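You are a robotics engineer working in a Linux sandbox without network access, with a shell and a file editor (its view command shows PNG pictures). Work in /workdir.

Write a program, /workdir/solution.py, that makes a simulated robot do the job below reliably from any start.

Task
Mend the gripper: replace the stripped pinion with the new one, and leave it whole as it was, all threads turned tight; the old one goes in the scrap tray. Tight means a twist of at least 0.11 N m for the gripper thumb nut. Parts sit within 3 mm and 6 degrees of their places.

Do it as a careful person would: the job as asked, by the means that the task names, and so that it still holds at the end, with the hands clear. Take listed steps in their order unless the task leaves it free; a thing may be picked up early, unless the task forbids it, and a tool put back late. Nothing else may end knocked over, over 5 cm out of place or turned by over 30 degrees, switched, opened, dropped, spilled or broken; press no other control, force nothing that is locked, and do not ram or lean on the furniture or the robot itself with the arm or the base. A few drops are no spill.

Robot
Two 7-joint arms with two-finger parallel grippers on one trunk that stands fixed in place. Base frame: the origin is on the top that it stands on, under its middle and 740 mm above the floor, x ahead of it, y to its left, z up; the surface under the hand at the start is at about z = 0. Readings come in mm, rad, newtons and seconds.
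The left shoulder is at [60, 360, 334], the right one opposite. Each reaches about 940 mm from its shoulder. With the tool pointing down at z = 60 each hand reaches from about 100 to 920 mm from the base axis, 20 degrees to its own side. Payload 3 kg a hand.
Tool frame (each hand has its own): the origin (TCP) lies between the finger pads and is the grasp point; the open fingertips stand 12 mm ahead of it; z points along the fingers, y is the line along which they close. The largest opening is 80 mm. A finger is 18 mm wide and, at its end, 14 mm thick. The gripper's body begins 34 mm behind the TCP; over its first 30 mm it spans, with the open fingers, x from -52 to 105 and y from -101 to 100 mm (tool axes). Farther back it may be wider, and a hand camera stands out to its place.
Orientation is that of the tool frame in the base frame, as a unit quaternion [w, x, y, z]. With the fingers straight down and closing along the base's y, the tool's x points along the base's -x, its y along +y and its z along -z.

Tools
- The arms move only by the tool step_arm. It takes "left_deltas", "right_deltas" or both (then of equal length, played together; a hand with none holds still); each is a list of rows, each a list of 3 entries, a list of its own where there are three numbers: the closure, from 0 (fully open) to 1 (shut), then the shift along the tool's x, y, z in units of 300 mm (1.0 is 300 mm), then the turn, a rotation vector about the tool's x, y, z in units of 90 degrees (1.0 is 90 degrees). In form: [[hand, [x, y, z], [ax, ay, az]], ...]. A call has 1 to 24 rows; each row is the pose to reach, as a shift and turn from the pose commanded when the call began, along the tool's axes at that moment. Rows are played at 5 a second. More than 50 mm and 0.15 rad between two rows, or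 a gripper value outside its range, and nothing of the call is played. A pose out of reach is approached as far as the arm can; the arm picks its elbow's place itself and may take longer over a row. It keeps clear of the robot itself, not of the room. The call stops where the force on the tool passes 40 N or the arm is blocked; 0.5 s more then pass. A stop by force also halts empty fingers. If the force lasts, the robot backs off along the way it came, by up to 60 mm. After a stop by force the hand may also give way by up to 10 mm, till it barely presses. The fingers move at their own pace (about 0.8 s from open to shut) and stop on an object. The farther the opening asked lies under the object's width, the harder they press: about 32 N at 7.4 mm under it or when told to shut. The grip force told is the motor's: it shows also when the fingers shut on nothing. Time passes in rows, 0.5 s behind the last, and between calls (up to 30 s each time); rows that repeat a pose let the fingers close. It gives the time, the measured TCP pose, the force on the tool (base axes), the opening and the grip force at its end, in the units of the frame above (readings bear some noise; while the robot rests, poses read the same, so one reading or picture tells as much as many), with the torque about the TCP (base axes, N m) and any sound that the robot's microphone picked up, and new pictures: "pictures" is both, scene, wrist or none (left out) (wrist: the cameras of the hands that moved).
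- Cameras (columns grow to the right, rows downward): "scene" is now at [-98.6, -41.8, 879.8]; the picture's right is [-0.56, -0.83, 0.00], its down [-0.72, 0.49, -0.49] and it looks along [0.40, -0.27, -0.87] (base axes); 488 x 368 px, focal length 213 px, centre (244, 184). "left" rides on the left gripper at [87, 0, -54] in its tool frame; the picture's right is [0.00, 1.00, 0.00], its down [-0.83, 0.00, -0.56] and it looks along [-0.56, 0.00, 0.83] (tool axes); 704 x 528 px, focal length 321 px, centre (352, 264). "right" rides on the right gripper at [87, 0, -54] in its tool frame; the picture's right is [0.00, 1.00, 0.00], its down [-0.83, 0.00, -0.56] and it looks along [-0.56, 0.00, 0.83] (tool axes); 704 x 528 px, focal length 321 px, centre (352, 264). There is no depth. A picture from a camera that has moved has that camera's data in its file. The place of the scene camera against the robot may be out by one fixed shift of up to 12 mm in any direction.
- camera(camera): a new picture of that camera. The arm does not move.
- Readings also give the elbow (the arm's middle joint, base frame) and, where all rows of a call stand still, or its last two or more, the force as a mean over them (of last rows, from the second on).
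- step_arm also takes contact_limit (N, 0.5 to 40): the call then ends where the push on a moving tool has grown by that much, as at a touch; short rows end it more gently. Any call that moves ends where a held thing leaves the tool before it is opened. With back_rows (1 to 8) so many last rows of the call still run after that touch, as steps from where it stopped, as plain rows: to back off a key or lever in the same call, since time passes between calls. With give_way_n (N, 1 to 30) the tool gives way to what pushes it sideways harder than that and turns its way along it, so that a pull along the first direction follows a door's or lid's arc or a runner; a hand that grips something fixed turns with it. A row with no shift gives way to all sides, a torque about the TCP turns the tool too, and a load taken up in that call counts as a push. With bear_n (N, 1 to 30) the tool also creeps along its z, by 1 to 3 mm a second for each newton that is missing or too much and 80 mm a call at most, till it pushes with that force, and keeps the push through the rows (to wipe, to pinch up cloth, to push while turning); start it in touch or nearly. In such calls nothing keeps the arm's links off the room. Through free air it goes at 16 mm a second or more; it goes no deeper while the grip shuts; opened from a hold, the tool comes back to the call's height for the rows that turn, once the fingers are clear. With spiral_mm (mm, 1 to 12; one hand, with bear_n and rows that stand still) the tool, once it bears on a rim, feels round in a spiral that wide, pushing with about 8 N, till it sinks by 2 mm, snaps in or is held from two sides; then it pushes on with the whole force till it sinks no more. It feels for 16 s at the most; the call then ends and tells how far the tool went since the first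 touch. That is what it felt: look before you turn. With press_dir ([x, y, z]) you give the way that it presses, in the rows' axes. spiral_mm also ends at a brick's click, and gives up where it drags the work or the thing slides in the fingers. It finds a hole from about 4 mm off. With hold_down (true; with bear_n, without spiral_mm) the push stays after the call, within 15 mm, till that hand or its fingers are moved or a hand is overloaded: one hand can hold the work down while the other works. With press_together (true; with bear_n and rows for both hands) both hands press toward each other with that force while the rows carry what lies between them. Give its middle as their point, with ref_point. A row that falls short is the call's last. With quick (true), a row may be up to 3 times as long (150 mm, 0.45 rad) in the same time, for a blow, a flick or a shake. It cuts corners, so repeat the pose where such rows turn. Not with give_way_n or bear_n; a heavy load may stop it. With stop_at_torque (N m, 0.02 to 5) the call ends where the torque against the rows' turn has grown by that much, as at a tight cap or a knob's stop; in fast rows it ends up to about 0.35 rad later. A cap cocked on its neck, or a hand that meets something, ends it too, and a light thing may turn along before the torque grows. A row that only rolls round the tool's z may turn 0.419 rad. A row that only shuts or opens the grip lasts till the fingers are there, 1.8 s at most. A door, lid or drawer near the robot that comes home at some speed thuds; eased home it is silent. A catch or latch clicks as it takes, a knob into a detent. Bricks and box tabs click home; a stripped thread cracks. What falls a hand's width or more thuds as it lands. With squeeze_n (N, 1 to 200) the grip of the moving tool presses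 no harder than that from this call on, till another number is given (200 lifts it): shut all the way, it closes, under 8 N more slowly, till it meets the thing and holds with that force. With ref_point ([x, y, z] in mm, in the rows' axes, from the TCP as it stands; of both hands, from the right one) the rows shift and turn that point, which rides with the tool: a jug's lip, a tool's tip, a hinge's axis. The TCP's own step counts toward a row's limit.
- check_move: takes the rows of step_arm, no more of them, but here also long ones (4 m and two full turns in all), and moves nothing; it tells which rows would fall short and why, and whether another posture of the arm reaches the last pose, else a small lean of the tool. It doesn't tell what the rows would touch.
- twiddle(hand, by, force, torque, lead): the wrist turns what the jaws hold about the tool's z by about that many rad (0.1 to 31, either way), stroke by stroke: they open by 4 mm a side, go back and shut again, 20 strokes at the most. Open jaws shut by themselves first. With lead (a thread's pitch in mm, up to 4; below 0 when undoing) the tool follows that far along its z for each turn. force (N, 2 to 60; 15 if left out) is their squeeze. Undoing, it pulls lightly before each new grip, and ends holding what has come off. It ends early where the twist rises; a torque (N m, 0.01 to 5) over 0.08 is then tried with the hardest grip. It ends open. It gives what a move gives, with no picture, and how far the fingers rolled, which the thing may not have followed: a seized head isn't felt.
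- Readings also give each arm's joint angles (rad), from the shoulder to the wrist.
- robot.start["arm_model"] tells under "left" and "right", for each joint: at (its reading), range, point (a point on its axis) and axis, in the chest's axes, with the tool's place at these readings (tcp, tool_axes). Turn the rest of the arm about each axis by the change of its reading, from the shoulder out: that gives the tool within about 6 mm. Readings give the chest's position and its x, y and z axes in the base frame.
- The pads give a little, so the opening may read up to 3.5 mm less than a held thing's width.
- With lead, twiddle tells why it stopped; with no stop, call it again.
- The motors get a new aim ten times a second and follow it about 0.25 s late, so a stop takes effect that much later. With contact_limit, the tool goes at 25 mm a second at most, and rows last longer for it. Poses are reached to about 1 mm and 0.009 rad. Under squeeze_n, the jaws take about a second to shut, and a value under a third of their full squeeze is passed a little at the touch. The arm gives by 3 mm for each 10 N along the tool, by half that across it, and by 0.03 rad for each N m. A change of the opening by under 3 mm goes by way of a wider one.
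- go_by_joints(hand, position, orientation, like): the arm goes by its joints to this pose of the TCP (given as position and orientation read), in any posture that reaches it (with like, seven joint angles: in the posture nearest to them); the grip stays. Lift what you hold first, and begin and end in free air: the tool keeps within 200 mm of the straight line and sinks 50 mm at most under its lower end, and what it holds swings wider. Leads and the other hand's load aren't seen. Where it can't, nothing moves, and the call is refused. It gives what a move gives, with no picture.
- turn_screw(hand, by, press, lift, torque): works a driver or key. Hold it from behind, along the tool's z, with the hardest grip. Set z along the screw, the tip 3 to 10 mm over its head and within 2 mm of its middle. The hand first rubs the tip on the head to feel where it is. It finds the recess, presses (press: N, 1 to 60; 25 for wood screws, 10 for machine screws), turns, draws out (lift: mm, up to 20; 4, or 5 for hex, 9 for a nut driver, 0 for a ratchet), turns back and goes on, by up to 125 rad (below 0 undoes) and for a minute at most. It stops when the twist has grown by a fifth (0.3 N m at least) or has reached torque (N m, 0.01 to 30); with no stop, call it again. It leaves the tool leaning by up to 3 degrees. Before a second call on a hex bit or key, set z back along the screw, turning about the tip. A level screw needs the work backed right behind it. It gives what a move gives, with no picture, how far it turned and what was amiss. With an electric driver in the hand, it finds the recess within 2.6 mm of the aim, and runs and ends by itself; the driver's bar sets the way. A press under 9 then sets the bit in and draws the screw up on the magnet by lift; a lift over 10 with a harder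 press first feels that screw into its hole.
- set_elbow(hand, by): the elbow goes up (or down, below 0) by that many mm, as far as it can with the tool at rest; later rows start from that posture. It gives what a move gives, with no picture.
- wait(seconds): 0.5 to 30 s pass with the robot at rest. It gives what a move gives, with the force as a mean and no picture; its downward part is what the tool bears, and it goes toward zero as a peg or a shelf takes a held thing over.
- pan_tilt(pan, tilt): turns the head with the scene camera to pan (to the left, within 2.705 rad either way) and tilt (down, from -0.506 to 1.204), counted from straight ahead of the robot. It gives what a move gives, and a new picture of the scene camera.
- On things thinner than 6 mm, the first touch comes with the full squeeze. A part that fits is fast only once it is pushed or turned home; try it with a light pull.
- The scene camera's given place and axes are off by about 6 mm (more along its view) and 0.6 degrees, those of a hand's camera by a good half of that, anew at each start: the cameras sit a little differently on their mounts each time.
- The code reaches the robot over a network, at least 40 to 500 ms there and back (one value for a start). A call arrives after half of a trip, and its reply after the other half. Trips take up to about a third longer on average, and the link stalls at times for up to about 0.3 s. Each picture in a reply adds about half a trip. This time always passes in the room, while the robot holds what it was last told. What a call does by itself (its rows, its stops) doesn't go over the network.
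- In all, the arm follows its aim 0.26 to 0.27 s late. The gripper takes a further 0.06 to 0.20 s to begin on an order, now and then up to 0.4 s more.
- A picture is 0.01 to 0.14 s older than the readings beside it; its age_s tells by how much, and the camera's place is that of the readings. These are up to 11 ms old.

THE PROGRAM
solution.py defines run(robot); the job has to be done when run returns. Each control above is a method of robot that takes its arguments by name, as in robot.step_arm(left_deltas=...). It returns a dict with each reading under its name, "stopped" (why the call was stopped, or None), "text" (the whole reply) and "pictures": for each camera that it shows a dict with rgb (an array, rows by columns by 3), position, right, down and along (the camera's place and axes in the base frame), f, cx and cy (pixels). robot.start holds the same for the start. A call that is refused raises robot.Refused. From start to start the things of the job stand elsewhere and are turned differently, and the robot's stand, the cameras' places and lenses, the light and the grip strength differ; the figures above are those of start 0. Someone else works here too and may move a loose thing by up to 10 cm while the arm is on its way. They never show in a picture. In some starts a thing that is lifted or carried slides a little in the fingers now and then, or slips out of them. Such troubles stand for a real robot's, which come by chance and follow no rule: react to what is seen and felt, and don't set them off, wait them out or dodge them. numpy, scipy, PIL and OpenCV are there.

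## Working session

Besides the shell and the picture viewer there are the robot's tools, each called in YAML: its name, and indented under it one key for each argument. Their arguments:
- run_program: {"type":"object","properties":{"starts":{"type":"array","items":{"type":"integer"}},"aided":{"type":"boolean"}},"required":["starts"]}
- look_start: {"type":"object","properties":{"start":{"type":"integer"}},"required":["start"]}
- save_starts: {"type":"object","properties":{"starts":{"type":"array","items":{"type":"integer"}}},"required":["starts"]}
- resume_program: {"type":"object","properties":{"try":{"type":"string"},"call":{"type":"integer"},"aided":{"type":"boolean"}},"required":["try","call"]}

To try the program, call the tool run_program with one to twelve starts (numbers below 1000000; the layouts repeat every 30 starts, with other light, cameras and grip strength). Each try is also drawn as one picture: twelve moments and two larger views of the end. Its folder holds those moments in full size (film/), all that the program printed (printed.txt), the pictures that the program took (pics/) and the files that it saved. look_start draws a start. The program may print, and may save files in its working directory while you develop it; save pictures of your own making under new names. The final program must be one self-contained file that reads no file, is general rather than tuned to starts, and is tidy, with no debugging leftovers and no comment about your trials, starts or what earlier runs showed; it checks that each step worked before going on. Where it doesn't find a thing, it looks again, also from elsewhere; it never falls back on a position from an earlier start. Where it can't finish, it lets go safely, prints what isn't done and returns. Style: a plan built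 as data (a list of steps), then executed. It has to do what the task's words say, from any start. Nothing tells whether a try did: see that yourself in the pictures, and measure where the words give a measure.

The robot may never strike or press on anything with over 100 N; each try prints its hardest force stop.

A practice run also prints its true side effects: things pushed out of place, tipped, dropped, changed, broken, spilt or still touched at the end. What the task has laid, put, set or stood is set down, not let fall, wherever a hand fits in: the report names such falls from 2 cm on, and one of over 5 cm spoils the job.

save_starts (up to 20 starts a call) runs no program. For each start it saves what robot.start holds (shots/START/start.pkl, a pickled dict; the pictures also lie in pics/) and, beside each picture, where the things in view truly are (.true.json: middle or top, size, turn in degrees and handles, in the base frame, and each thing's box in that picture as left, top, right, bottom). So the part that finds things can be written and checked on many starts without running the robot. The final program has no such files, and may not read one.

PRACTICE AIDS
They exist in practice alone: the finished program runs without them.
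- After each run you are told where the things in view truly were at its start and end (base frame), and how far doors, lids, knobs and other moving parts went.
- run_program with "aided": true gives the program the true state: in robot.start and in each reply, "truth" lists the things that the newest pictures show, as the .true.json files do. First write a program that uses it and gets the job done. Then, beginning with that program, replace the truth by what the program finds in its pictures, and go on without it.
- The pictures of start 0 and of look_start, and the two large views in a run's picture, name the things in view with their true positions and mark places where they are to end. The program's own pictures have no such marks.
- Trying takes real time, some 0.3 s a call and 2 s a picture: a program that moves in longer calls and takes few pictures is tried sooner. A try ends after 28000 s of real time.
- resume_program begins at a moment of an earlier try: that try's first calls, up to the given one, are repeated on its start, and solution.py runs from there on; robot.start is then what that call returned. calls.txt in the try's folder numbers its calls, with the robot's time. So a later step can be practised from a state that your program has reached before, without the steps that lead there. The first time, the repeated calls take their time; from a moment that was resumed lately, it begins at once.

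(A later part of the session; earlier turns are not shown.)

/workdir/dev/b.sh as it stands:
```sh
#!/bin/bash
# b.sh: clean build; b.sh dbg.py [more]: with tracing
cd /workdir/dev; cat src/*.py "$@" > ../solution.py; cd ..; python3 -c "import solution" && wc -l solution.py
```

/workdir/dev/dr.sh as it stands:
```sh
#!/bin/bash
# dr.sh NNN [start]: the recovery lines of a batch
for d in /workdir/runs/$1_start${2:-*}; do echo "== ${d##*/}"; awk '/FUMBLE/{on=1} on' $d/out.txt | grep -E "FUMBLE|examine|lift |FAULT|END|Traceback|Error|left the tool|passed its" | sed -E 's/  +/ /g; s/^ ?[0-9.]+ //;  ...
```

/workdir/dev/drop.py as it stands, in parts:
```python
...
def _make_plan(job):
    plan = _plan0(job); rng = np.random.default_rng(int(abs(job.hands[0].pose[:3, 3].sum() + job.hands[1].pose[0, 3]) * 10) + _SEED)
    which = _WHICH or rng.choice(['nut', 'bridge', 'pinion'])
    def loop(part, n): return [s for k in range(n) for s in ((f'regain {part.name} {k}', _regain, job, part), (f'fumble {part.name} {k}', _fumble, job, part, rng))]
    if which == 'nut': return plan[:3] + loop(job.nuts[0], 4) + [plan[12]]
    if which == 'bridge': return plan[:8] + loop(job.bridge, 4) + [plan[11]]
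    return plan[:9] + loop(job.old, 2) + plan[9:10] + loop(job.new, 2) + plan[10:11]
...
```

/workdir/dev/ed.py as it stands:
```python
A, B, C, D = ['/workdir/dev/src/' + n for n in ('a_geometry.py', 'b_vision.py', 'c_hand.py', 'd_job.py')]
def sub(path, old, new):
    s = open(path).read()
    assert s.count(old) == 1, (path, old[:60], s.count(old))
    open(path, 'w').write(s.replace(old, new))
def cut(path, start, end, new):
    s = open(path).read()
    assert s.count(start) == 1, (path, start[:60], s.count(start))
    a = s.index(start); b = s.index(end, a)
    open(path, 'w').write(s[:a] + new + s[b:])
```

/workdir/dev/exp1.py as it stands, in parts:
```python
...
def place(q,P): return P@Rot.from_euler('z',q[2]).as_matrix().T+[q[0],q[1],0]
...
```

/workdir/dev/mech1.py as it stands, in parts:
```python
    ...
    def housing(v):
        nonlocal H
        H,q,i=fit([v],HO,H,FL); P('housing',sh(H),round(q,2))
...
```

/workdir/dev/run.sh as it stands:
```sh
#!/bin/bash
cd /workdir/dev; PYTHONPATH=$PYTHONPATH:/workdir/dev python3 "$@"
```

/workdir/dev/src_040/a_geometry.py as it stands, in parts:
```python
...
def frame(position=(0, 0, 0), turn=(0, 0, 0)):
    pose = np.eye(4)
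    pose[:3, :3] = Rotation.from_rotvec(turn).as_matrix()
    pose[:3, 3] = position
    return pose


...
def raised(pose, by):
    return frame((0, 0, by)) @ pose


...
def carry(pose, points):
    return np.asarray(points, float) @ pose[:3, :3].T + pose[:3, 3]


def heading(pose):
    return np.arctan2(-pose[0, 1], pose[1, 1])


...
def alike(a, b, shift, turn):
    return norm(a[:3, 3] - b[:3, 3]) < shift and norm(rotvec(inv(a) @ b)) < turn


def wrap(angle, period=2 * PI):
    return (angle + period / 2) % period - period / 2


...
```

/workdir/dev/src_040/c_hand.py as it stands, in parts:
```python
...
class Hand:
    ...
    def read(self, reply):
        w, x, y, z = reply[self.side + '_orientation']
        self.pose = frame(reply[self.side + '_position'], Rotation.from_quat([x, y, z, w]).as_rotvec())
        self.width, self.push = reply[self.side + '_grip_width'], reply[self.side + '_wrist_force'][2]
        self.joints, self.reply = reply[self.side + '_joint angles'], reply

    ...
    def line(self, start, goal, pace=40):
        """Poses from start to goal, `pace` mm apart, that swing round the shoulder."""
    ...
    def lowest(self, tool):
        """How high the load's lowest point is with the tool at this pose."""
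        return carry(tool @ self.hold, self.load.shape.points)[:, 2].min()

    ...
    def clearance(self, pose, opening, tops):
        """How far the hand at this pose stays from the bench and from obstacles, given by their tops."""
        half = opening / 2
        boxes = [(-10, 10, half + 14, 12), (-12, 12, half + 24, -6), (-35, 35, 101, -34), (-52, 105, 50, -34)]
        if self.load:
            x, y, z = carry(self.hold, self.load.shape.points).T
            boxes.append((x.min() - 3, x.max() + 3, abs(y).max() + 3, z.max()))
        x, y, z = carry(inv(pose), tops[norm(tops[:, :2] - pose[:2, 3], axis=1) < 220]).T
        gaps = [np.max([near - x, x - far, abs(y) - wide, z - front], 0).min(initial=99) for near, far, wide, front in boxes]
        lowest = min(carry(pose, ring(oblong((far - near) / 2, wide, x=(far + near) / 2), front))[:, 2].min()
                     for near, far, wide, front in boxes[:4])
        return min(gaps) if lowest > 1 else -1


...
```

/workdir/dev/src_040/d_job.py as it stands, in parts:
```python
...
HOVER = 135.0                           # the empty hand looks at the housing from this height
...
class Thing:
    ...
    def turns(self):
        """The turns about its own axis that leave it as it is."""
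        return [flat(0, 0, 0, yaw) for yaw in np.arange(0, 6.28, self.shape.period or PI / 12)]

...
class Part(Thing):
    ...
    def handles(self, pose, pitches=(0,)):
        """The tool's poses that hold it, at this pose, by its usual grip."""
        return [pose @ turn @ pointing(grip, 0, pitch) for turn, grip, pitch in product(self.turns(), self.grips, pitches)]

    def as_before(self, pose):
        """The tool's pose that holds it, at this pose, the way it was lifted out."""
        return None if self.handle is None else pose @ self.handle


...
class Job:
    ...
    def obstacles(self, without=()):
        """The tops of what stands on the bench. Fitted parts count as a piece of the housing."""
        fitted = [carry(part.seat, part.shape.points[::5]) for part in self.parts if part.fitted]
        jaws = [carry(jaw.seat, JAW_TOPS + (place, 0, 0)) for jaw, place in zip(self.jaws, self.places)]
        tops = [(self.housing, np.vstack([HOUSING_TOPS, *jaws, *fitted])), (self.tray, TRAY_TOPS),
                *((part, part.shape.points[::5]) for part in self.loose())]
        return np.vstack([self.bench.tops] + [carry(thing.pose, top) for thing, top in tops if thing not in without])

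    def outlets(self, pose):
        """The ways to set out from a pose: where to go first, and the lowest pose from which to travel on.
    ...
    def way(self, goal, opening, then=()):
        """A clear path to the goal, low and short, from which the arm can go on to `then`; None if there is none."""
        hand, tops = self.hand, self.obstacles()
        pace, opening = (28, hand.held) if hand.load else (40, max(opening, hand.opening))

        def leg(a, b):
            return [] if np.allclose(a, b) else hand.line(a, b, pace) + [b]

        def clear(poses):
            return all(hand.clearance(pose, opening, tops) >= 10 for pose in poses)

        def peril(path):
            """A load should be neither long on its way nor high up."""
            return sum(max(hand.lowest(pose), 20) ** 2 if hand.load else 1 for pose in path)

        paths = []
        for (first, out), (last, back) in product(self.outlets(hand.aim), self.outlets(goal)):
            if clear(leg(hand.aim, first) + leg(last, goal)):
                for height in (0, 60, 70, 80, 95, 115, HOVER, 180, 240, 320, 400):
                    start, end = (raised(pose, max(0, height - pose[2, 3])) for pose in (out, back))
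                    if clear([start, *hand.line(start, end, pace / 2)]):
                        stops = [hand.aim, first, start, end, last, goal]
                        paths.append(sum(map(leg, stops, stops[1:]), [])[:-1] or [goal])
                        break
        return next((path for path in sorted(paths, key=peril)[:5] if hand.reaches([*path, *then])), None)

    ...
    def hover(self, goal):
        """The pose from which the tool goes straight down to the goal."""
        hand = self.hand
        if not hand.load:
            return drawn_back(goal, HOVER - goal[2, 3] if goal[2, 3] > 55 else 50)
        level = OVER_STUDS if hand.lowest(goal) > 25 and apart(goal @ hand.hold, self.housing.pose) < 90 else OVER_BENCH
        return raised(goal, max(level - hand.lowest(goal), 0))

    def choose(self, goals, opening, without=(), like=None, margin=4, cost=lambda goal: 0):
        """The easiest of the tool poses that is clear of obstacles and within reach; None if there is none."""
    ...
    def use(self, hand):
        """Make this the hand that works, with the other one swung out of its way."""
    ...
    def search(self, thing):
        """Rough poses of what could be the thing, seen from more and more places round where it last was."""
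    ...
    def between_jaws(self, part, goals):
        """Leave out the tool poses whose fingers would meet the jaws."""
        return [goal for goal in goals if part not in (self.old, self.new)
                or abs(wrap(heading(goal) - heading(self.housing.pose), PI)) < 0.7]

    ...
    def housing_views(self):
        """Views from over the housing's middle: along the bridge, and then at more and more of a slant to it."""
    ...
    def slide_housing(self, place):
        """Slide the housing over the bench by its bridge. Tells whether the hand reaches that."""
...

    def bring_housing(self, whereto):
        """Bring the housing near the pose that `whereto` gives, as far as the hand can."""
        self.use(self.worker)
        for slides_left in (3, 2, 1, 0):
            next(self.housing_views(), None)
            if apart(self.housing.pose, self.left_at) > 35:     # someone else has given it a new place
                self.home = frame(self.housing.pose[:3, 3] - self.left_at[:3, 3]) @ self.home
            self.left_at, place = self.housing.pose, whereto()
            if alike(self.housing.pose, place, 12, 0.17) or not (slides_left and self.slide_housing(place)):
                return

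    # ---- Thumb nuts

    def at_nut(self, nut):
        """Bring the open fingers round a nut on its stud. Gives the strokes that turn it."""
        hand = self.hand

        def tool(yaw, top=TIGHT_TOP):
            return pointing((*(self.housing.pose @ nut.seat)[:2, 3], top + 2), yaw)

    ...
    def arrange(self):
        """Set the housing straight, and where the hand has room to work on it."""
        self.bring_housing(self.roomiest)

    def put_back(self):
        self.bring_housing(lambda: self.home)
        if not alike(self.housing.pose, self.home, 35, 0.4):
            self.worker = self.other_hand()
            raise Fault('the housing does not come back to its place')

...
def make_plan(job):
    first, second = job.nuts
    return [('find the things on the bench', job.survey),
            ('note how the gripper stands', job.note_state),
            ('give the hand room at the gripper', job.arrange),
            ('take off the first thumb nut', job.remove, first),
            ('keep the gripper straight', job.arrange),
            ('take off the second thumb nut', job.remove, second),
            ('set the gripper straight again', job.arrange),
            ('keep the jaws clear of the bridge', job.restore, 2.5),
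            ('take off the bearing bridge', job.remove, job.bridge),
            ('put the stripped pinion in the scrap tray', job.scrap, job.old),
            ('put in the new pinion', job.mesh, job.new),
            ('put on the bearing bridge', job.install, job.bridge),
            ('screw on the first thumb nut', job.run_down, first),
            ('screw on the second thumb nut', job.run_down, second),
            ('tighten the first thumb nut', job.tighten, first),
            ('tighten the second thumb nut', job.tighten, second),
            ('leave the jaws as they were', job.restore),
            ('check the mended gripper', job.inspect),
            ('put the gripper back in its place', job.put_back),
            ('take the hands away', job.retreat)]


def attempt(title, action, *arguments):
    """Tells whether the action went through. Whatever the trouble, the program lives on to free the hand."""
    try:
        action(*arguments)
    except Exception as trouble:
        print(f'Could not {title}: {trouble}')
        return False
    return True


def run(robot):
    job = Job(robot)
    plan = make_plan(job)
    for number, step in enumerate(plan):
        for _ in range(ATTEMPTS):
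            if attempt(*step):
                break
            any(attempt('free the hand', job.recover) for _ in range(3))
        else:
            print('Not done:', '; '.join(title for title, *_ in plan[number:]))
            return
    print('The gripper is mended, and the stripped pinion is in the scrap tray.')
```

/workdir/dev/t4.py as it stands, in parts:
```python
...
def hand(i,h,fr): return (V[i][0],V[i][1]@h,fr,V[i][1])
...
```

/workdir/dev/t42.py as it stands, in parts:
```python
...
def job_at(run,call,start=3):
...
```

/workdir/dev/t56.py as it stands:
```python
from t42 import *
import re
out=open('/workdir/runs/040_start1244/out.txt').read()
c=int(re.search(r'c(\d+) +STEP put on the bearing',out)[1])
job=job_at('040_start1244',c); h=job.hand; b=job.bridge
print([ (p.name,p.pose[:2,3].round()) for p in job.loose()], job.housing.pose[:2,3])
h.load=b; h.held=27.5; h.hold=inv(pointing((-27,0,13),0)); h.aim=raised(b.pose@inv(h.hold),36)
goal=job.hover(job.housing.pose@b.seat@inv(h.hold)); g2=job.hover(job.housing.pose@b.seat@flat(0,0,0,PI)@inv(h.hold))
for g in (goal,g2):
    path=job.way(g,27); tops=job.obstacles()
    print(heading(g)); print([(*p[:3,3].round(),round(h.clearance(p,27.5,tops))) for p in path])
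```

```bash
cd /workdir/dev; cat > e44.py <<'E'
from ed import *
sub(D,'''        def clear(poses):
            return all(hand.clearance(pose, opening, tops) >= 10 for pose in poses)
''','''        def clear(poses, margin):
            return all(hand.clearance(pose, opening, tops) >= margin for pose in poses)
''')
sub(D,"if clear(leg(hand.aim, first) + leg(last, goal)):","if clear(leg(hand.aim, first) + leg(last, goal), 6.5 if hand.load else 10):")
sub(D,"if clear([start, *hand.line(start, end, pace / 2)]):","if clear([start, *hand.line(start, end, pace / 2)], 10):")
cut(D,"    def bring_housing(self, whereto):","    # ---- Thumb nuts",'''    def bring_housing(self, whereto, shift, turn):
        """Bring the housing that near to the pose that `whereto` gives, as far as the hand can.

        The work swings it about one stud; if both have moved, someone else has given it a new place.
        """
        self.use(self.worker)
        for slides_left in (3, 2, 1, 0):
            next(self.housing_views(), None)
            move = min((((self.housing.pose - self.left_at) @ nut.seat)[:3, 3] for nut in self.nuts), key=norm)
            if norm(move) > 25:
                self.home = frame(move) @ self.home
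            self.left_at, place = self.housing.pose, whereto()
            if alike(self.housing.pose, place, shift, turn) or not (slides_left and self.slide_housing(place)):
                return

''')
sub(D,"self.bring_housing(self.roomiest)","self.bring_housing(self.roomiest, 12, 0.17)")
sub(D,"self.bring_housing(lambda: self.home)","self.bring_housing(lambda: self.home, 2.5, 0.05)")
cut(D,"    first, second = job.nuts\n","def attempt(",'''    first, second = job.nuts
    straighten = ('set the gripper straight, where the hand has room', job.arrange)
    return [('find the things on the bench', job.survey),
            ('note how the gripper stands', job.note_state),
            straighten,
            ('take off the first thumb nut', job.remove, first),
            straighten,
            ('take off the second thumb nut', job.remove, second),
            straighten,
            ('keep the jaws clear of the bridge', job.restore, 2.5),
            ('take off the bearing bridge', job.remove, job.bridge),
            ('put the stripped pinion in the scrap tray', job.scrap, job.old),
            ('put in the new pinion', job.mesh, job.new),
            ('put on the bearing bridge', job.install, job.bridge),
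            ('screw on the first thumb nut', job.run_down, first),
            straighten,
            ('screw on the second thumb nut', job.run_down, second),
            straighten,
            ('tighten the first thumb nut', job.tighten, first),
            ('tighten the second thumb nut', job.tighten, second),
            ('leave the jaws as they were', job.restore),
            ('check the mended gripper', job.inspect),
            ('put the gripper back in its place', job.put_back),
            ('take the hands away', job.retreat)]


''')
sub(D,"'; '.join(title for title, *_ in plan[number:]))","'; '.join(dict.fromkeys(title for title, *_ in plan[number:])))")
E
./run.sh e44.py; ./run.sh t56.py | sed 's/np.float64//g; s/[()]//g' | cut -c1-700; cat > t57.py <<'E'
# heights of load paths in the recorded runs cannot be read from looks; replay the planner offline for the bridge and nuts
from t42 import *
import re,os
for run in sorted(os.listdir('/workdir/runs')):
    if run[:3]!='040': continue
    out=open(f'/workdir/runs/{run}/out.txt').read(); res=[]
    for title,k in (('put in the new',4),('put on the bearing',2),('screw on the first',0),('screw on the second',1)):
        c=int(re.search(r'c(\d+) +STEP '+title,out)[1])
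        job=job_at(run,c); h=job.hand=job.worker; b=job.parts[k]
        g=job.choose(b.handles(b.pose),b.opening,[b],like=b.as_before(b.pose))
        if g is None: res.append('-'); continue
        h.load=b; h.held=b.width; h.hold=inv(g)@b.pose; h.aim=raised(g,36)
        seat=job.housing.pose@b.seat
        goal=job.choose(job.between_jaws(b,[seat@t@inv(h.hold) for t in b.turns()]),h.held,[job.housing],like=b.as_before(seat))
        path=job.way(job.hover(goal),h.held)
        res.append('%d/%d'%(max(h.lowest(p) for p in path),len(path)))
    print(run,res)
E
./run.sh t57.py
```

```text
['first thumb nut', array[249., -74.], 'second thumb nut', array[325., -16.], 'bearing bridge', array[234.,  16.], 'stripped pinion', array[ 390., -388.]] [ 363.96 -161.13]
3.057082189190605
[261.0, 16.0, 70.0, 42, 261.0, 16.0, 92.0, 62, 261.0, 16.0, 114.0, 62, 261.0, 16.0, 135.0, 75, 261.0, 16.0, 135.0, 75, 277.0, -7.0, 135.0, 71, 293.0, -29.0, 135.0, 56, 309.0, -52.0, 135.0, 42, 325.0, -75.0, 135.0, 28, 341.0, -97.0, 135.0, 28, 357.0, -119.0, 135.0, 28, 374.0, -141.0, 135.0, 28, 391.0, -163.0, 135.0, 28, 391.0, -163.0, 135.0, 28, 391.0, -163.0, 115.0, 9, 391.0, -163.0, 96.0, 8]
-0.08451046439918865
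[261.0, 16.0, 70.0, 41, 261.0, 16.0, 70.0, 41, 261.0, 9.0, 70.0, 41, 261.0, 1.0, 70.0, 39, 260.0, -6.0, 70.0, 40, 259.0, -13.0, 70.0, 39, 259.0, -21.0, 70.0, 36, 258.0, -28.0, 70.0, 33, 257.0, -36.0, 70.0, 29, 255.0, -43.0, 70.0, 24, 254.0, -51.0, 70.0, 19, 253.0, -58.0, 70.0, 14, 251.0, -66.0, 70.0, 10, 249.0, -74.0, 70.0, 18, 247.0, -81.0, 70.0, 25, 245.0, -89.0, 70.0, 19, 243.0, -96.0, 70.0, 12, 241.0, -104.0, 70.0, 10, 239.0, -112.0, 70.0, 10, 236.0, -119.0, 70.0, 10, 234.0, -127.0, 70.0, 10, 231.0, -134.0, 70.0, 10, 228.0, -142.0, 70.0, 10, 225.0, -149.0, 70.0, 10, 225.0, -149.0, 70.0, 10, 225.0, -149.0, 96.0, 17, 225.0, -149.0, 96.0, 17, 246.0, -153.0, 96.0, 16, 268.0, -156.0, 96.0, 15
040_start1231 ['109/14', '122/21', '119/15', '82/10']
040_start1234 ['109/14', '83/23', '83/20', '83/22']
040_start1242 ['109/14', '122/25', '82/8', '224/28']
040_start1243 ['83/25', '83/16', '119/15', '83/9']
040_start1244 ['109/19', '83/17', '83/8', '119/13']
040_start1247 ['-', '102/22', '83/18', '83/15']
040_start1249 ['109/13', '83/17', '119/14', '83/20']
040_start1252 ['109/14', '167/26', '83/7', '83/20']
040_start1253 ['109/17', '167/21', '83/14', '83/20']
040_start1255 ['109/17', '83/14', '83/16', '83/8']
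040_start1256 ['-', '83/19', '83/16', '83/7']
040_start1259 ['109/19', '102/25', '83/12', '83/17']
```

```bash
cd /workdir/dev; cat > t58.py <<'E'
from t42 import *
import re,os
for run,title,k in (('040_start1255','put in the new',4),('040_start1252','put on the bearing',2),('040_start1242','screw on the second',1)):
    out=open(f'/workdir/runs/{run}/out.txt').read()
    c=int(re.search(r'c(\d+) +STEP '+title,out)[1])
    job=job_at(run,c); h=job.hand=job.worker; b=job.parts[k]
    g=job.choose(b.handles(b.pose),b.opening,[b],like=b.as_before(b.pose))
    h.load=b; h.held=b.width; h.hold=inv(g)@b.pose; h.aim=raised(g,36)
    seat=job.housing.pose@b.seat
    goal=job.choose(job.between_jaws(b,[seat@t@inv(h.hold) for t in b.turns()]),h.held,[job.housing],like=b.as_before(seat))
    hv=job.hover(goal); tops=job.obstacles(); Hi=inv(job.housing.pose)
    print(run,'from',carry(Hi,h.aim[:3,3]).round(),round(wrap(heading(Hi@h.aim)),2),'to',carry(Hi,hv[:3,3]).round(),round(wrap(heading(Hi@hv)),2),job.places, 'housing',job.housing.pose[:2,3],heading(job.housing.pose))
    for last,back in job.outlets(hv):
        print('  ',carry(Hi,last[:3,3]).round(),[round(h.clearance(p,h.held,tops)) for p in h.line(last,hv,28)],[round(h.clearance(raised(back,max(0,z-back[2,3])),h.held,tops)) for z in (0,60,70,80,95,115)])
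    print('  ',[tuple(carry(Hi,p[:3,3]).round().astype(int)) for p in job.way(hv,h.held)[::2]])
E
./run.sh t58.py | sed 's/np.int64//g; s/(\([-0-9]*\))/\1/g'
```

```text
040_start1255 from [ 205. -174.   63.] -2.64 to [  0.   0. 109.] -2.65 [-1.07  0.01] housing [ 140.26 -126.78] 1.5887250423618982
   [  0.   0. 109.] [6] [6, 6, 6, 6, 6, 6]
   [  68. -188.  109.] [49, 49, 47, 34, 16, 16, 12, 6] [67, 67, 67, 67, 67, 68]
   [ 244. -357.  109.] [33, 28, 28, 27, 35, 45, 57, 67, 63, 49, 49, 39, 22, 16, 15, 6] [45, 45, 45, 45, 45, 45]
   [  0. -92. 109.] [16, 16, 8, 6] [2, 2, 10, 11, 21, 23]
   [  0.  92. 109.] [16, 16, 9, 6] [2, 2, 10, 11, 21, 23]
   [(205, -174, 87), (205, -174, 135), (184, -166, 135), (143, -145, 135), (103, -117, 135), (66, -84, 135), (31, -45, 135), (0, 0, 135), (0, 0, 109)]
040_start1252 from [ 285. -239.   49.] 2.72 to [ -0. -27.  96.] 1.57 [-0.74 -0.35] housing [ 368.21 -104.23] 1.9844418622097324
   [ -0. -27.  96.] [8] [8, 8, 8, 8, 8, 9]
   [  -0. -140.   96.] [-13, -5, 6, 16, 8] [-35, -32, -29, -27, -23, -16]
   [-0. 86. 96.] [16, 15, 5, 6, 8] [-11, 0, 10, 17, 17, 35]
   [(285, -239, 75), (285, -239, 128), (285, -239, 180), (264, -233, 180), (222, -219, 180), (181, -199, 180), (140, -174, 180), (102, -145, 180), (65, -110, 180), (31, -71, 180), (0, -27, 180), (0, -27, 159), (0, -27, 117)]
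040_start1242 from [306. -94.  52.] -2.6 to [  0. -40.  99.] -2.36 [-1.06 -0.13] housing [286.94 -62.06] 1.4033310063265267
   [  0. -40.  99.] [11] [11, 11, 11, 11, 11, 21]
   [  5. -46.  99.] [11] [16, 16, 16, 16, 16, 26]
   [ 214. -183.   99.] [-39, -36, -35, -34, -28, -18, -8, 3, 15, 11] [-33, -33, -33, -33, -33, -30]
   [  0. -92.  99.] [12, 11] [-14, -11, -10, -7, -3, 5]
   [ 0. 92. 99.] [6, 6, 6, 6, 11] [-8, 0, 10, 13, 14, 22]
   [(306, -94, 79), (306, -94, 133), (306, -94, 186), (306, -94, 240), (284, -98, 240), (239, -103, 240), (192, -102, 240), (144, -95, 240), (96, -83, 240), (47, -64, 240), (0, -40, 240), (0, -40, 217), (0, -40, 170), (0, -40, 123)]
```

```bash
cd /workdir/dev; cat > e45.py <<'E'
from ed import *
sub(D,"6.5 if hand.load else 10","5.5 if hand.load else 10")
sub(D,"(0, 60, 70, 80, 95, 115, HOVER, 180, 240, 320, 400)","(0, 60, 70, 80, 95, 122, HOVER, 155, 180, 240, 320, 400)")
sub(C,"boxes.append((x.min() - 3, x.max() + 3, abs(y).max() + 3, z.max()))","boxes.append((x.min() - 1, x.max() + 1, abs(y).max() + 1, z.max()))")
E
./run.sh e45.py; ./run.sh t57.py; sed -i 's/\[plan\[12\]\]/plan[12:14]/' drop.py; echo "_WHICH='bridge'; _SEED=11" > w.py; ./b.sh dbg.py drop.py w.py
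```

```text
040_start1231 ['83/18', '109/18', '106/14', '82/10']
040_start1234 ['83/18', '83/23', '83/20', '83/22']
040_start1242 ['83/16', '109/23', '82/8', '106/26']
040_start1243 ['83/25', '83/15', '106/14', '83/7']
040_start1244 ['83/24', '83/16', '83/8', '106/12']
040_start1247 ['-', '109/17', '83/18', '83/15']
040_start1249 ['83/10', '83/16', '106/13', '83/20']
040_start1252 ['109/14', '142/24', '83/7', '83/20']
040_start1253 ['83/14', '167/21', '83/14', '83/20']
040_start1255 ['83/19', '83/13', '83/16', '83/8']
040_start1256 ['-', '83/22', '83/16', '83/7']
040_start1259 ['83/20', '109/25', '83/12', '83/17']
1917 solution.py
```

run_program:
  starts: [1260,1262,1265,1268,1271,1272,1280,1284]
  aided: true

```text
start 1260: the program ran to its end; ended at 1061 s after 652 calls; force stops 0; side effects: none; picture: runs/041_start1260/film.png
truly, at the start (base frame, mm): gripper housing middle [319.0, -293.0, 33.0], turned -58.0 degrees; gripper jaw middle [319.0, -309.0, 65.0], turned -58.0 degrees; gripper jaw middle [319.0, -277.0, 65.0], turned 122.0 degrees; pinion middle [313.0, -39.0, 12.0], turned 91.0 degrees; bearing bridge middle [319.0, -293.0, 51.0], turned -58.0 degrees; gripper thumb nut middle [285.0, -314.0, 63.0], turned -58.0 degrees; gripper thumb nut middle [353.0, -272.0, 63.0], turned -58.0 degrees; stripped pinion middle [319.0, -293.0, 48.0], turned -58.0 degrees; grip scrap tray top [344.0, -510.0, 4.0], turned -80.0 degrees; gripper leaflet middle [579.0, -127.0, 133.0], turned -93.0 degrees; scrap tray middle [344.0, -510.0, 12.0], turned -80.0 degrees; pinion board middle [384.0, 56.0, 7.0], turned -117.0 degrees
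truly, at the end (base frame, mm): gripper housing middle [340.0, -293.0, 33.0], turned -59.0 degrees; gripper jaw middle [346.0, -318.0, 65.0], turned -59.0 degrees; gripper jaw middle [334.0, -267.0, 65.0], turned 121.0 degrees; pinion middle [313.0, -39.0, 12.0], turned 91.0 degrees; bearing bridge middle [341.0, -293.0, 51.0], turned -59.0 degrees; gripper thumb nut middle [340.0, -135.0, 8.0], turned -5.0 degrees; gripper thumb nut middle [415.0, -120.0, 8.0], turned 106.0 degrees; stripped pinion middle [340.0, -293.0, 48.0], turned -14.0 degrees; grip scrap tray top [344.0, -510.0, 4.0], turned -80.0 degrees; scrap tray middle [344.0, -510.0, 12.0], turned -80.0 degrees; gripper leaflet middle [579.0, -127.0, 133.0], turned -93.0 degrees; pinion board middle [384.0, 56.0, 7.0], turned -117.0 degrees
The gripper is mended, and the stripped pinion is in the scrap tray.

start 1262: the program ran to its end; ended at 881 s after 492 calls; force stops 0; side effects: none; picture: runs/041_start1262/film.png
truly, at the start (base frame, mm): gripper housing middle [309.0, -117.0, 33.0], turned -106.0 degrees; gripper jaw middle [297.0, -128.0, 65.0], turned -106.0 degrees; gripper jaw middle [320.0, -107.0, 65.0], turned 74.0 degrees; pinion middle [324.0, 54.0, 12.0], turned 74.0 degrees; bearing bridge middle [309.0, -117.0, 51.0], turned -106.0 degrees; gripper thumb nut middle [270.0, -106.0, 63.0], turned -106.0 degrees; gripper thumb nut middle [347.0, -128.0, 63.0], turned -106.0 degrees; stripped pinion middle [309.0, -117.0, 48.0], turned -106.0 degrees; grip scrap tray top [146.0, -136.0, 4.0], turned -8.0 degrees; gripper leaflet middle [553.0, -140.0, 133.0], turned -92.0 degrees; pinion board middle [344.0, 151.0, 7.0], turned -100.0 degrees
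truly, at the end (base frame, mm): gripper housing middle [309.0, -119.0, 33.0], turned -102.0 degrees; gripper jaw middle [298.0, -129.0, 65.0], turned -102.0 degrees; gripper jaw middle [319.0, -107.0, 65.0], turned 78.0 degrees; pinion middle [324.0, 54.0, 12.0], turned 74.0 degrees; bearing bridge middle [405.0, -159.0, 4.0], turned 79.0 degrees; gripper thumb nut middle [235.0, 15.0, 8.0], turned 89.0 degrees; gripper thumb nut middle [475.0, 225.0, 8.0], turned 64.0 degrees; stripped pinion middle [308.0, -119.0, 48.0], turned -105.0 degrees; grip scrap tray top [146.0, -136.0, 4.0], turned -8.0 degrees
Could not regain bearing bridge 1: the bearing bridge cannot be picked up
Could not regain bearing bridge 1: the bearing bridge cannot be picked up
Could not regain bearing bridge 1: the bearing bridge cannot be picked up
Could not regain bearing bridge 1: the bearing bridge cannot be picked up
Could not regain bearing bridge 1: the bearing bridge cannot be picked up
Could not regain bearing bridge 1: the bearing bridge cannot be picked up
Could not regain bearing bridge 1: the bearing bridge cannot be picked up
Not done: regain bearing bridge 1; fumble bearing bridge 1; regain bearing bridge 2; fumble bearing bridge 2; regain bearing bridge 3; fumble bearing bridge 3; put on the bearing bridge

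start 1265: the program ran to its end; ended at 746 s after 554 calls; force stops 1, the hardest at 40 N; side effects: none; picture: runs/041_start1265/film.png
truly, at the start (base frame, mm): gripper housing middle [281.0, 36.0, 33.0], turned -87.0 degrees; gripper jaw middle [274.0, 22.0, 65.0], turned -87.0 degrees; gripper jaw middle [288.0, 50.0, 65.0], turned 93.0 degrees; pinion middle [451.0, 9.0, 12.0], turned 89.0 degrees; bearing bridge middle [281.0, 36.0, 51.0], turned -87.0 degrees; gripper thumb nut middle [241.0, 34.0, 63.0], turned -87.0 degrees; gripper thumb nut middle [321.0, 38.0, 63.0], turned -87.0 degrees; grip scrap tray top [295.0, -174.0, 4.0], turned -60.0 degrees; gripper leaflet middle [599.0, 38.0, 133.0], turned -92.0 degrees; scrap tray middle [295.0, -174.0, 12.0], turned -60.0 degrees; pinion board middle [407.0, 287.0, 7.0], turned -103.0 degrees
truly, at the end (base frame, mm): gripper housing middle [280.0, 36.0, 33.0], turned -80.0 degrees; gripper jaw middle [274.0, 24.0, 65.0], turned -80.0 degrees; gripper jaw middle [285.0, 51.0, 65.0], turned 100.0 degrees; pinion middle [451.0, 9.0, 12.0], turned 89.0 degrees; bearing bridge middle [279.0, 36.0, 51.0], turned 100.0 degrees; gripper thumb nut middle [430.0, 121.0, 8.0], turned -77.0 degrees; gripper thumb nut middle [370.0, 165.0, 8.0], turned -115.0 degrees; stripped pinion middle [280.0, 37.0, 48.0], turned -86.0 degrees; grip scrap tray top [295.0, -174.0, 4.0], turned -60.0 degrees; scrap tray middle [295.0, -174.0, 12.0], turned -60.0 degrees; pinion board middle [407.0, 287.0, 7.0], turned -103.0 degrees; gripper leaflet middle [599.0, 38.0, 133.0], turned -92.0 degrees
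The gripper is mended, and the stripped pinion is in the scrap tray.

start 1268: the program ran to its end; ended at 1834 s after 1300 calls; force stops 0; side effects: none; picture: runs/041_start1268/film.png
truly, at the start (base frame, mm): gripper housing middle [333.0, -118.0, 33.0], turned -81.0 degrees; gripper jaw middle [327.0, -133.0, 65.0], turned -81.0 degrees; gripper jaw middle [338.0, -104.0, 65.0], turned 99.0 degrees; pinion middle [278.0, 67.0, 20.0], turned 168.0 degrees; bearing bridge middle [333.0, -118.0, 51.0], turned -81.0 degrees; gripper leaflet middle [540.0, -232.0, 133.0], turned -91.0 degrees; scrap tray middle [255.0, -387.0, 12.0], turned -68.0 degrees; pinion board middle [313.0, 97.0, 7.0], turned -100.0 degrees
truly, at the end (base frame, mm): gripper housing middle [313.0, -122.0, 33.0], turned -72.0 degrees; gripper jaw middle [310.0, -137.0, 65.0], turned -73.0 degrees; gripper jaw middle [317.0, -108.0, 65.0], turned 108.0 degrees; pinion middle [278.0, 67.0, 20.0], turned 168.0 degrees; bearing bridge middle [326.0, -98.0, 61.0], turned -163.0 degrees; stripped pinion middle [313.0, -123.0, 48.0], turned -75.0 degrees; grip scrap tray top [255.0, -387.0, 4.0], turned -68.0 degrees; scrap tray middle [255.0, -387.0, 12.0], turned -68.0 degrees; gripper leaflet middle [540.0, -232.0, 133.0], turned -91.0 degrees
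Could not fumble bearing bridge 0: the bearing bridge slipped out of the fingers
Could not regain bearing bridge 1: the bearing bridge is not to be found
Could not regain bearing bridge 1: the bearing bridge is not to be found
Could not regain bearing bridge 1: the bearing bridge is not to be found
Could not regain bearing bridge 1: the bearing bridge is not to be found
Could not regain bearing bridge 1: the bearing bridge is not to be found
Could not regain bearing bridge 1: the bearing bridge is not to be found
Could not regain bearing bridge 1: the bearing bridge is not to be found
Not done: regain bearing bridge 1; fumble bearing bridge 1; regain bearing bridge 2; fumble bearing bridge 2; regain bearing bridge 3; fumble bearing bridge 3; put on the bearing bridge

start 1271: the program ran to its end; ended at 642 s after 542 calls; force stops 0; side effects: none; picture: runs/041_start1271/film.png
truly, at the start (base frame, mm): gripper housing middle [322.0, -161.0, 33.0], turned -144.0 degrees; gripper jaw middle [307.0, -162.0, 65.0], turned -144.0 degrees; gripper jaw middle [338.0, -159.0, 65.0], turned 36.0 degrees; bearing bridge middle [322.0, -161.0, 51.0], turned -144.0 degrees; grip scrap tray top [323.0, -404.0, 4.0], turned -61.0 degrees; scrap tray middle [323.0, -404.0, 12.0], turned -61.0 degrees; gripper leaflet middle [550.0, -230.0, 133.0], turned -90.0 degrees
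truly, at the end (base frame, mm): gripper housing middle [320.0, -157.0, 33.0], turned -143.0 degrees; gripper jaw middle [302.0, -161.0, 65.0], turned -142.0 degrees; gripper jaw middle [336.0, -141.0, 65.0], turned 39.0 degrees; pinion middle [261.0, 44.0, 17.0], turned -114.0 degrees; bearing bridge middle [320.0, -157.0, 60.0], turned -142.0 degrees; gripper thumb nut middle [219.0, -58.0, 8.0], turned 60.0 degrees; gripper thumb nut middle [176.0, -2.0, 8.0], turned 66.0 degrees; stripped pinion middle [320.0, -157.0, 48.0], turned -128.0 degrees; grip scrap tray top [323.0, -404.0, 4.0], turned -61.0 degrees
Could not set the gripper straight, where the hand has room: the fingers met something on their way down
Could not keep the jaws clear of the bridge: the jaws are not to be made out
Could not keep the jaws clear of the bridge: the jaws are not to be made out
Could not keep the jaws clear of the bridge: the jaws are not to be made out
Could not keep the jaws clear of the bridge: the jaws are not to be made out
Could not keep the jaws clear of the bridge: the jaws are not to be made out
Could not keep the jaws clear of the bridge: the jaws are not to be made out
Could not keep the jaws clear of the bridge: the jaws are not to be made out
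Not done: keep the jaws clear of the bridge; regain bearing bridge 0; fumble bearing bridge 0; regain bearing bridge 1; fumble bearing bridge 1; regain bearing bridge 2; fumble bearing bridge 2; regain bearing bridge 3; fumble bearing bridge 3; put on the bearing bridge

start 1272: the program ran to its end; ended at 1395 s after 779 calls; force stops 0; side effects: none; picture: runs/041_start1272/film.png
truly, at the start (base frame, mm): gripper housing middle [305.0, -65.0, 33.0], turned -104.0 degrees; gripper jaw middle [294.0, -76.0, 65.0], turned -104.0 degrees; gripper jaw middle [316.0, -54.0, 65.0], turned 76.0 degrees; pinion middle [105.0, -154.0, 12.0], turned -27.0 degrees; bearing bridge middle [305.0, -65.0, 51.0], turned -104.0 degrees; grip scrap tray top [265.0, -397.0, 4.0], turned -103.0 degrees; gripper leaflet middle [503.0, -140.0, 133.0], turned -92.0 degrees; scrap tray middle [265.0, -397.0, 12.0], turned -103.0 degrees; pinion board middle [302.0, 141.0, 7.0], turned -108.0 degrees
truly, at the end (base frame, mm): gripper housing middle [284.0, -77.0, 33.0], turned -91.0 degrees; gripper jaw middle [276.0, -105.0, 65.0], turned -91.0 degrees; gripper jaw middle [293.0, -50.0, 65.0], turned 89.0 degrees; pinion middle [105.0, -154.0, 12.0], turned -27.0 degrees; bearing bridge middle [357.0, -22.0, 4.0], turned -141.0 degrees; gripper thumb nut middle [205.0, 60.0, 8.0], turned 89.0 degrees; stripped pinion middle [284.0, -77.0, 48.0], turned -39.0 degrees; grip scrap tray top [265.0, -397.0, 4.0], turned -103.0 degrees; scrap tray middle [265.0, -397.0, 12.0], turned -103.0 degrees
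Could not put on the bearing bridge: the bearing bridge cannot be picked up
Could not put on the bearing bridge: the bearing bridge cannot be picked up
Could not put on the bearing bridge: the bearing bridge cannot be picked up
Could not put on the bearing bridge: the bearing bridge cannot be picked up
Could not put on the bearing bridge: the bearing bridge cannot be picked up
Could not put on the bearing bridge: the bearing bridge cannot be picked up
Could not put on the bearing bridge: the bearing bridge cannot be picked up
Not done: put on the bearing bridge

start 1280: the program ran to its end; ended at 826 s after 472 calls; force stops 0; side effects: none; picture: runs/041_start1280/film.png
truly, at the start (base frame, mm): gripper housing middle [291.0, -113.0, 33.0], turned -102.0 degrees; gripper jaw middle [280.0, -124.0, 65.0], turned -102.0 degrees; gripper jaw middle [301.0, -101.0, 65.0], turned 78.0 degrees; pinion middle [287.0, 6.0, 12.0], turned 34.0 degrees; bearing bridge middle [291.0, -113.0, 51.0], turned -102.0 degrees; gripper thumb nut middle [252.0, -104.0, 63.0], turned -102.0 degrees; gripper thumb nut middle [330.0, -121.0, 63.0], turned -102.0 degrees; stripped pinion middle [291.0, -113.0, 48.0], turned -102.0 degrees; grip scrap tray top [323.0, -388.0, 4.0], turned -103.0 degrees; gripper leaflet middle [580.0, -28.0, 133.0], turned -94.0 degrees; scrap tray middle [323.0, -388.0, 12.0], turned -103.0 degrees; pinion board middle [363.0, 126.0, 7.0], turned -121.0 degrees
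truly, at the end (base frame, mm): gripper housing middle [290.0, -114.0, 33.0], turned -95.0 degrees; gripper jaw middle [281.0, -127.0, 65.0], turned -96.0 degrees; gripper jaw middle [300.0, -103.0, 65.0], turned 85.0 degrees; pinion middle [287.0, 6.0, 12.0], turned 34.0 degrees; bearing bridge middle [377.0, -165.0, 4.0], turned 116.0 degrees; gripper thumb nut middle [220.0, 60.0, 8.0], turned 96.0 degrees; gripper thumb nut middle [400.0, -271.0, 8.0], turned 162.0 degrees; stripped pinion middle [290.0, -114.0, 48.0], turned -97.0 degrees; grip scrap tray top [323.0, -388.0, 4.0], turned -103.0 degrees; scrap tray middle [323.0, -388.0, 12.0], turned -103.0 degrees
Could not regain bearing bridge 1: the bearing bridge cannot be picked up
Could not regain bearing bridge 1: the bearing bridge cannot be picked up
Could not regain bearing bridge 1: the bearing bridge cannot be picked up
Could not regain bearing bridge 1: the bearing bridge cannot be picked up
Could not regain bearing bridge 1: the bearing bridge cannot be picked up
Could not regain bearing bridge 1: the bearing bridge cannot be picked up
Could not regain bearing bridge 1: the bearing bridge cannot be picked up
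Not done: regain bearing bridge 1; fumble bearing bridge 1; regain bearing bridge 2; fumble bearing bridge 2; regain bearing bridge 3; fumble bearing bridge 3; put on the bearing bridge

start 1284: the program ran to its end; ended at 1606 s after 1142 calls; force stops 0; side effects: none; picture: runs/041_start1284/film.png
truly, at the start (base frame, mm): gripper housing middle [285.0, 3.0, 33.0], turned -56.0 degrees; gripper jaw middle [286.0, -13.0, 65.0], turned -56.0 degrees; gripper jaw middle [284.0, 19.0, 65.0], turned 124.0 degrees; pinion middle [414.0, 9.0, 12.0], turned -74.0 degrees; bearing bridge middle [285.0, 3.0, 51.0], turned -56.0 degrees; grip scrap tray top [403.0, -235.0, 4.0], turned -89.0 degrees; gripper leaflet middle [597.0, 56.0, 133.0], turned -96.0 degrees; scrap tray middle [403.0, -235.0, 12.0], turned -89.0 degrees; pinion board middle [365.0, 311.0, 7.0], turned -82.0 degrees
truly, at the end (base frame, mm): gripper housing middle [284.0, 3.0, 33.0], turned -55.0 degrees; gripper jaw middle [286.0, -13.0, 65.0], turned -55.0 degrees; gripper jaw middle [283.0, 18.0, 65.0], turned 125.0 degrees; pinion middle [414.0, 9.0, 12.0], turned -74.0 degrees; bearing bridge middle [275.0, 16.0, 61.0], turned -171.0 degrees; gripper thumb nut middle [431.0, 151.0, 8.0], turned -76.0 degrees; stripped pinion middle [284.0, 3.0, 48.0], turned -53.0 degrees; grip scrap tray top [403.0, -235.0, 4.0], turned -89.0 degrees; pinion board middle [365.0, 311.0, 7.0], turned -82.0 degrees
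Could not regain bearing bridge 1: the bearing bridge is not to be found
Could not regain bearing bridge 1: the bearing bridge is not to be found
Could not regain bearing bridge 1: the bearing bridge is not to be found
Could not regain bearing bridge 1: the bearing bridge is not to be found
Could not regain bearing bridge 1: the bearing bridge is not to be found
Could not regain bearing bridge 1: the bearing bridge is not to be found
Could not regain bearing bridge 1: the bearing bridge is not to be found
Not done: regain bearing bridge 1; fumble bearing bridge 1; regain bearing bridge 2; fumble bearing bridge 2; regain bearing bridge 3; fumble bearing bridge 3; put on the bearing bridge
```

```bash
cd /workdir/dev; grep -v "   x " ../runs/041_start1271/out.txt | grep -B22 -A8 -m1 FAULT | sed 's/   */ /g' | cut -c1-200; ./dr.sh 041 | cut -c1-140 | awk '/^==/{n=0} {if(n++<11)print}'
```

```text
 224.2 c171 remove second thumb nut
 224.2 c171 unscrew second thumb nut
 227.6 c175 track gripper housing . -> True q0.65 #20 (324.8 -156.4 0.0 y42.8 t0) err[-0.2 -0.4 -0. ] y-0 T0 jaws[-13.3, 13.4]
 227.6 c175 check_seat second thumb nut . -> -6.78 q0.95 #20 err[-0. 0.3 5.9] y0 T0
 236.9 c201 span -2.9..0.3 top 71.0 z 73.2
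 246.8 c211 track gripper housing . -> True q0.59 #21 (323.9 -155.5 0.0 y43.6 t0) err[-0.1 -0.5 -0. ] y-0 T0 jaws[-13.2, 13.3]
 363.1 c278 Fz -0.01 z 79.1
 367.7 c281 Fz -0.15 z 82.5
 367.7 c281 is_free -> True depth 7
 369.9 c283 lift second thumb nut (352.6 -184.9 64.6 y43.6 t0) -> None w22.7 hold[ 0. -0. 17.9] inhand0 lean0
 369.9 c283 put_down 
 375.1 c287 check_hold . -> None q0.40 #22 hold[-0.2 0. 17.2] err[-0.5 0.8 1.6] y0 T0
 378.5 c289 ! {'contact_limit': 2.5} row 5 (left hand): the force on the tool changed by [175.3, -0.8, 18.5] yaw -1.17 F [0.6, 0.4, 1.1] w 22.7
 381.1 c291 let_go -> None 
 381.9 c292 track second thumb nut . -> True q1.00 #23 (175.2 -2.3 0.0 y48.6 t0) err[-0.8 -0.3 -0.1] y0 T0 
 381.9 c292 STEP set the gripper straight, where the hand has room [1.829, 0.178, -0.48]
 381.9 c292 arrange 
 385.0 c296 track gripper housing . -> True q0.57 #24 (317.7 -166.4 0.0 y61.0 t0) err[-0.3 -0.4 -0. ] y-0 T0 jaws[-12.8, 16.0]
 387.4 c300 track gripper housing . -> True q0.57 #25 (317.8 -166.6 0.0 y61.1 t0) err[-0.2 -0.6 -0. ] y0 T0 jaws[-12.7, 16.2]
 387.4 c300 slide_housing (322.0 -160.9 0.0 y36.3 t0)
 391.4 c314 track gripper housing . -> True q0.62 #26 (318.0 -166.6 0.0 y61.1 t0) err[-0. -0.6 -0. ] y0 T0 jaws[-12.7, 16.1]
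 398.6 c321 ! {'contact_limit': 5} row 7 (left hand): the force on the tool changed by [293.6, -154.3, 79.2] yaw -0.51 F [-0.7, 1.2, 0.2] w 35.3
 398.6 c321 FAULT set the gripper straight, where the hand has room the fingers met something on their way down [1.7, 0.548, -0.536, 2.133, 0.506, 0.592, 0.291]
 398.6 c321 recover 
 401.1 c324 retreat 
 406.6 c327 joints [0.627, -0.913, -0.819, 2.424, -0.62, 1.461, 0.576] [-0.442, -0.56, -0.007, 2.47, -0.003, 1.232, 0.003] 
 406.6 c327 STEP set the gripper straight, where the hand has room [-0.442, -0.56, -0.007]
 406.6 c327 arrange 
 416.4 c332 track gripper housing . -> True q0.55 #27 (317.9 -165.9 0.0 y60.7 t0) err[-0.1 0.1 -0. ] y-0 T0 jaws[-14.7, 20.0]
 416.4 c332 slide_housing (322.0 -160.9 0.0 y36.3 t0)
 420.6 c346 track gripper housing . -> True q0.50 #28 (318.0 -165.9 0.0 y60.6 t0) err[-0. 0.1 -0. ] y-0 T0 jaws[-14.8, 19.9]
== 041_start1260
c386 FUMBLE bridge low [ 0.2 -0.3 70.2]
c404 ex -> True q0.64 #34 (340.1 -293.0 47.2 y31.1 t2) err[ 0.2 -0.1 0.1] y0 T0 rel[ 0. 0. 51.] FITTED
c415 lift w27.6 hold[-27.3 -0. 13.2] inhand0 lean0
c421 FUMBLE bridge lane [ -0.2 -62.9 83.3]
c439 ex -> True q0.73 #39 (388.4 -212.4 0.0 y16.5 t0) err[ 0.4 -0.4 -0.1] y-0 T180 rel[ 44. -83. 4.] 
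c457 lift w27.3 hold[22.2 0. 24.4] inhand17 lean17
c481 lift w27.4 hold[-26.9 0. 13.3] inhand0 lean0
c486 FUMBLE bridge lane [ 0.7 0.7 83.4]
c504 ex -> True q0.64 #47 (340.1 -293.1 47.1 y31.1 t1) err[ 0.2 -0.1 -0. ] y0 T180 rel[-0. 0. 51.] FITTED
c522 lift w27.3 hold[-27.4 -0. 13.3] inhand0 lean0
== 041_start1262
c335 FUMBLE bridge lane [ 0.9 -76.7 83.1]
c353 ex -> True q0.64 #30 (406.1 -159.5 0.0 y-10.7 t0) err[ 1.1 -0.5 -0.2] y0 T180 rel[ -20. -102. 4.] 
c380 FAULT regain bridge 1 the bridge cannot be picked up [0.463, -0.176, 0.353, 2.892, 0.141, 0.422, -1.293]
c398 FAULT regain bridge 1 the bridge cannot be picked up [0.056, -0.62, -0.421, 2.457, -0.257, 1.269, 0.232]
c416 FAULT regain bridge 1 the bridge cannot be picked up [0.065, -0.625, -0.428, 2.459, -0.26, 1.269, 0.241]
c434 FAULT regain bridge 1 the bridge cannot be picked up [0.065, -0.625, -0.431, 2.461, -0.258, 1.269, 0.236]
c452 FAULT regain bridge 1 the bridge cannot be picked up [0.077, -0.63, -0.44, 2.464, -0.265, 1.271, 0.239]
c470 FAULT regain bridge 1 the bridge cannot be picked up [0.077, -0.627, -0.44, 2.459, -0.264, 1.272, 0.243]
c488 FAULT regain bridge 1 the bridge cannot be picked up [0.066, -0.625, -0.431, 2.461, -0.258, 1.269, 0.236]
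c492 END drift (-1.0 0.5 0.0 y4.7 t0)
== 041_start1265
c318 FUMBLE bridge lane [ -0.3 -63.1 83.3]
c335 ex -> True q0.61 #28 (350.6 87.9 0.0 y-23.1 t0) err[-0.4 -0.1 -0.1] y-0 T180 rel[ 39. -80. 4.] 
c348 ex -> True q0.62 #32 (350.6 87.8 0.0 y-23.0 t0) err[-0.4 -0.2 -0.1] y0 T180 rel[ 39. -80. 4.] 
c366 lift w27.5 hold[-38.6 0. 21.2] inhand9 lean9
c390 lift w27.2 hold[-26.9 -0. 13.3] inhand0 lean0
c396 FUMBLE bridge lane [ -2. -48.3 83.3]
c422 ex -> True q0.67 #43 (396.2 74.1 0.0 y26.3 t0) err[-0.8 0.1 -0.2] y0 T0 rel[ 17. -123. 4.] 
c422 ex -> True q0.67 #43 (396.2 74.1 0.0 y26.3 t0) err[-0.8 0.1 -0.2] y0 T0 rel[ 17. -123. 4.] 
c441 lift w27.5 hold[19.7 -0. 17.8] inhand8 lean9
c466 lift w27.2 hold[-27.4 0. 13.1] inhand0 lean0
== 041_start1268
== 041_start1271
== 041_start1272
c375 FUMBLE bridge lane [ 0.4 -13.6 82.7]
c391 ex -> True q0.68 #32 (299.7 -68.5 63.5 y-13.3 t8) err[ 0.2 -0.3 0.3] y-0 T8 rel[ 0. -14. 67.] 
c409 lift w27.4 hold[40.8 -0. 13.5] inhand0 lean7
c436 lift w27.0 hold[26.9 0. 12.8] inhand0 lean0
c448 FUMBLE bridge lane [ 0.2 60. 83.7]
c466 ex -> True q0.71 #40 (200.8 -72.2 0.0 y-45.2 t0) err[-0.2 -0.2 -0.1] y-0 T0 rel[-26. 80. 4.] 
c484 lift w27.0 hold[-40.7 0. 15.5] inhand0 lean0
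c509 lift w27.0 hold[-27.1 0. 12.9] inhand0 lean0
c515 FUMBLE bridge lane [-2.7 -2.2 83.7]
c533 ex -> True q0.69 #48 (280.5 -90.9 46.6 y-14.6 t0) err[-0.5 0.1 -0.6] y0 T180 rel[-26. -2. 51.] 
== 041_start1280
c316 FUMBLE bridge lane [ 0.7 -70.9 81.1]
c333 ex -> True q0.61 #28 (376.4 -164.8 0.0 y26.2 t0) err[-0.6 0.2 -0.1] y0 T180 rel[-44. -91. 4.] 
c360 FAULT regain bridge 1 the bridge cannot be picked up [0.438, -0.211, 0.445, 2.911, 0.236, 0.431, -1.36]
c378 FAULT regain bridge 1 the bridge cannot be picked up [0.068, -0.623, -0.429, 2.461, -0.264, 1.269, 0.241]
c396 FAULT regain bridge 1 the bridge cannot be picked up [0.063, -0.621, -0.433, 2.459, -0.26, 1.267, 0.232]
c414 FAULT regain bridge 1 the bridge cannot be picked up [0.066, -0.625, -0.429, 2.463, -0.264, 1.269, 0.237]
c432 FAULT regain bridge 1 the bridge cannot be picked up [0.07, -0.627, -0.438, 2.461, -0.265, 1.269, 0.241]
c450 FAULT regain bridge 1 the bridge cannot be picked up [0.065, -0.627, -0.431, 2.459, -0.267, 1.272, 0.237]
c468 FAULT regain bridge 1 the bridge cannot be picked up [0.059, -0.609, -0.431, 2.449, -0.253, 1.264, 0.225]
c472 END drift (-1.8 -0.1 0.0 y6.6 t0)
== 041_start1284
c360 FUMBLE bridge low [ 2.1 -1.7 67.1]
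c381 ex -> False q0.19 #33 (305.8 21.9 0.0 y-0.0 t0) err[ 30.8 5.9 -57.1] y81 T90 rel[15. -0. 61.] 
c424 ex -> False q0.12 #44 (305.8 21.9 0.0 y-0.0 t0) err[ 30.8 5.9 -57.1] y81 T90 rel[15. -0. 61.] 
c461 ex -> False q0.20 #54 (305.8 21.9 0.0 y-0.0 t0) err[ 30.8 5.9 -57.1] y81 T90 rel[16. -0. 61.] 
c482 FAULT regain bridge 1 the bridge is not to be found [0.6, -0.162, 0.126, 2.128, 0.023, 1.175, -0.014]
c498 ex -> False q0.11 #65 (305.8 21.9 0.0 y-0.0 t0) err[ 30.8 5.9 -57.1] y81 T90 rel[16. -0. 61.] 
c540 ex -> False q0.08 #76 (305.8 21.9 0.0 y-0.0 t0) err[ 30.8 5.9 -57.1] y81 T90 rel[16. -0. 61.] 
c597 ex -> False q0.15 #86 (305.8 21.9 0.0 y-0.0 t0) err[ 30.8 5.9 -57.1] y81 T90 rel[16. -0. 61.] 
c597 FAULT regain bridge 1 the bridge is not to be found [0.902, 0.171, 0.105, 2.581, -0.054, 0.391, 1.489]
c617 ex -> False q0.08 #90 (305.8 21.9 0.0 y-0.0 t0) err[ 30.8 5.9 -57.1] y81 T90 rel[16. -0. 61.] 
```

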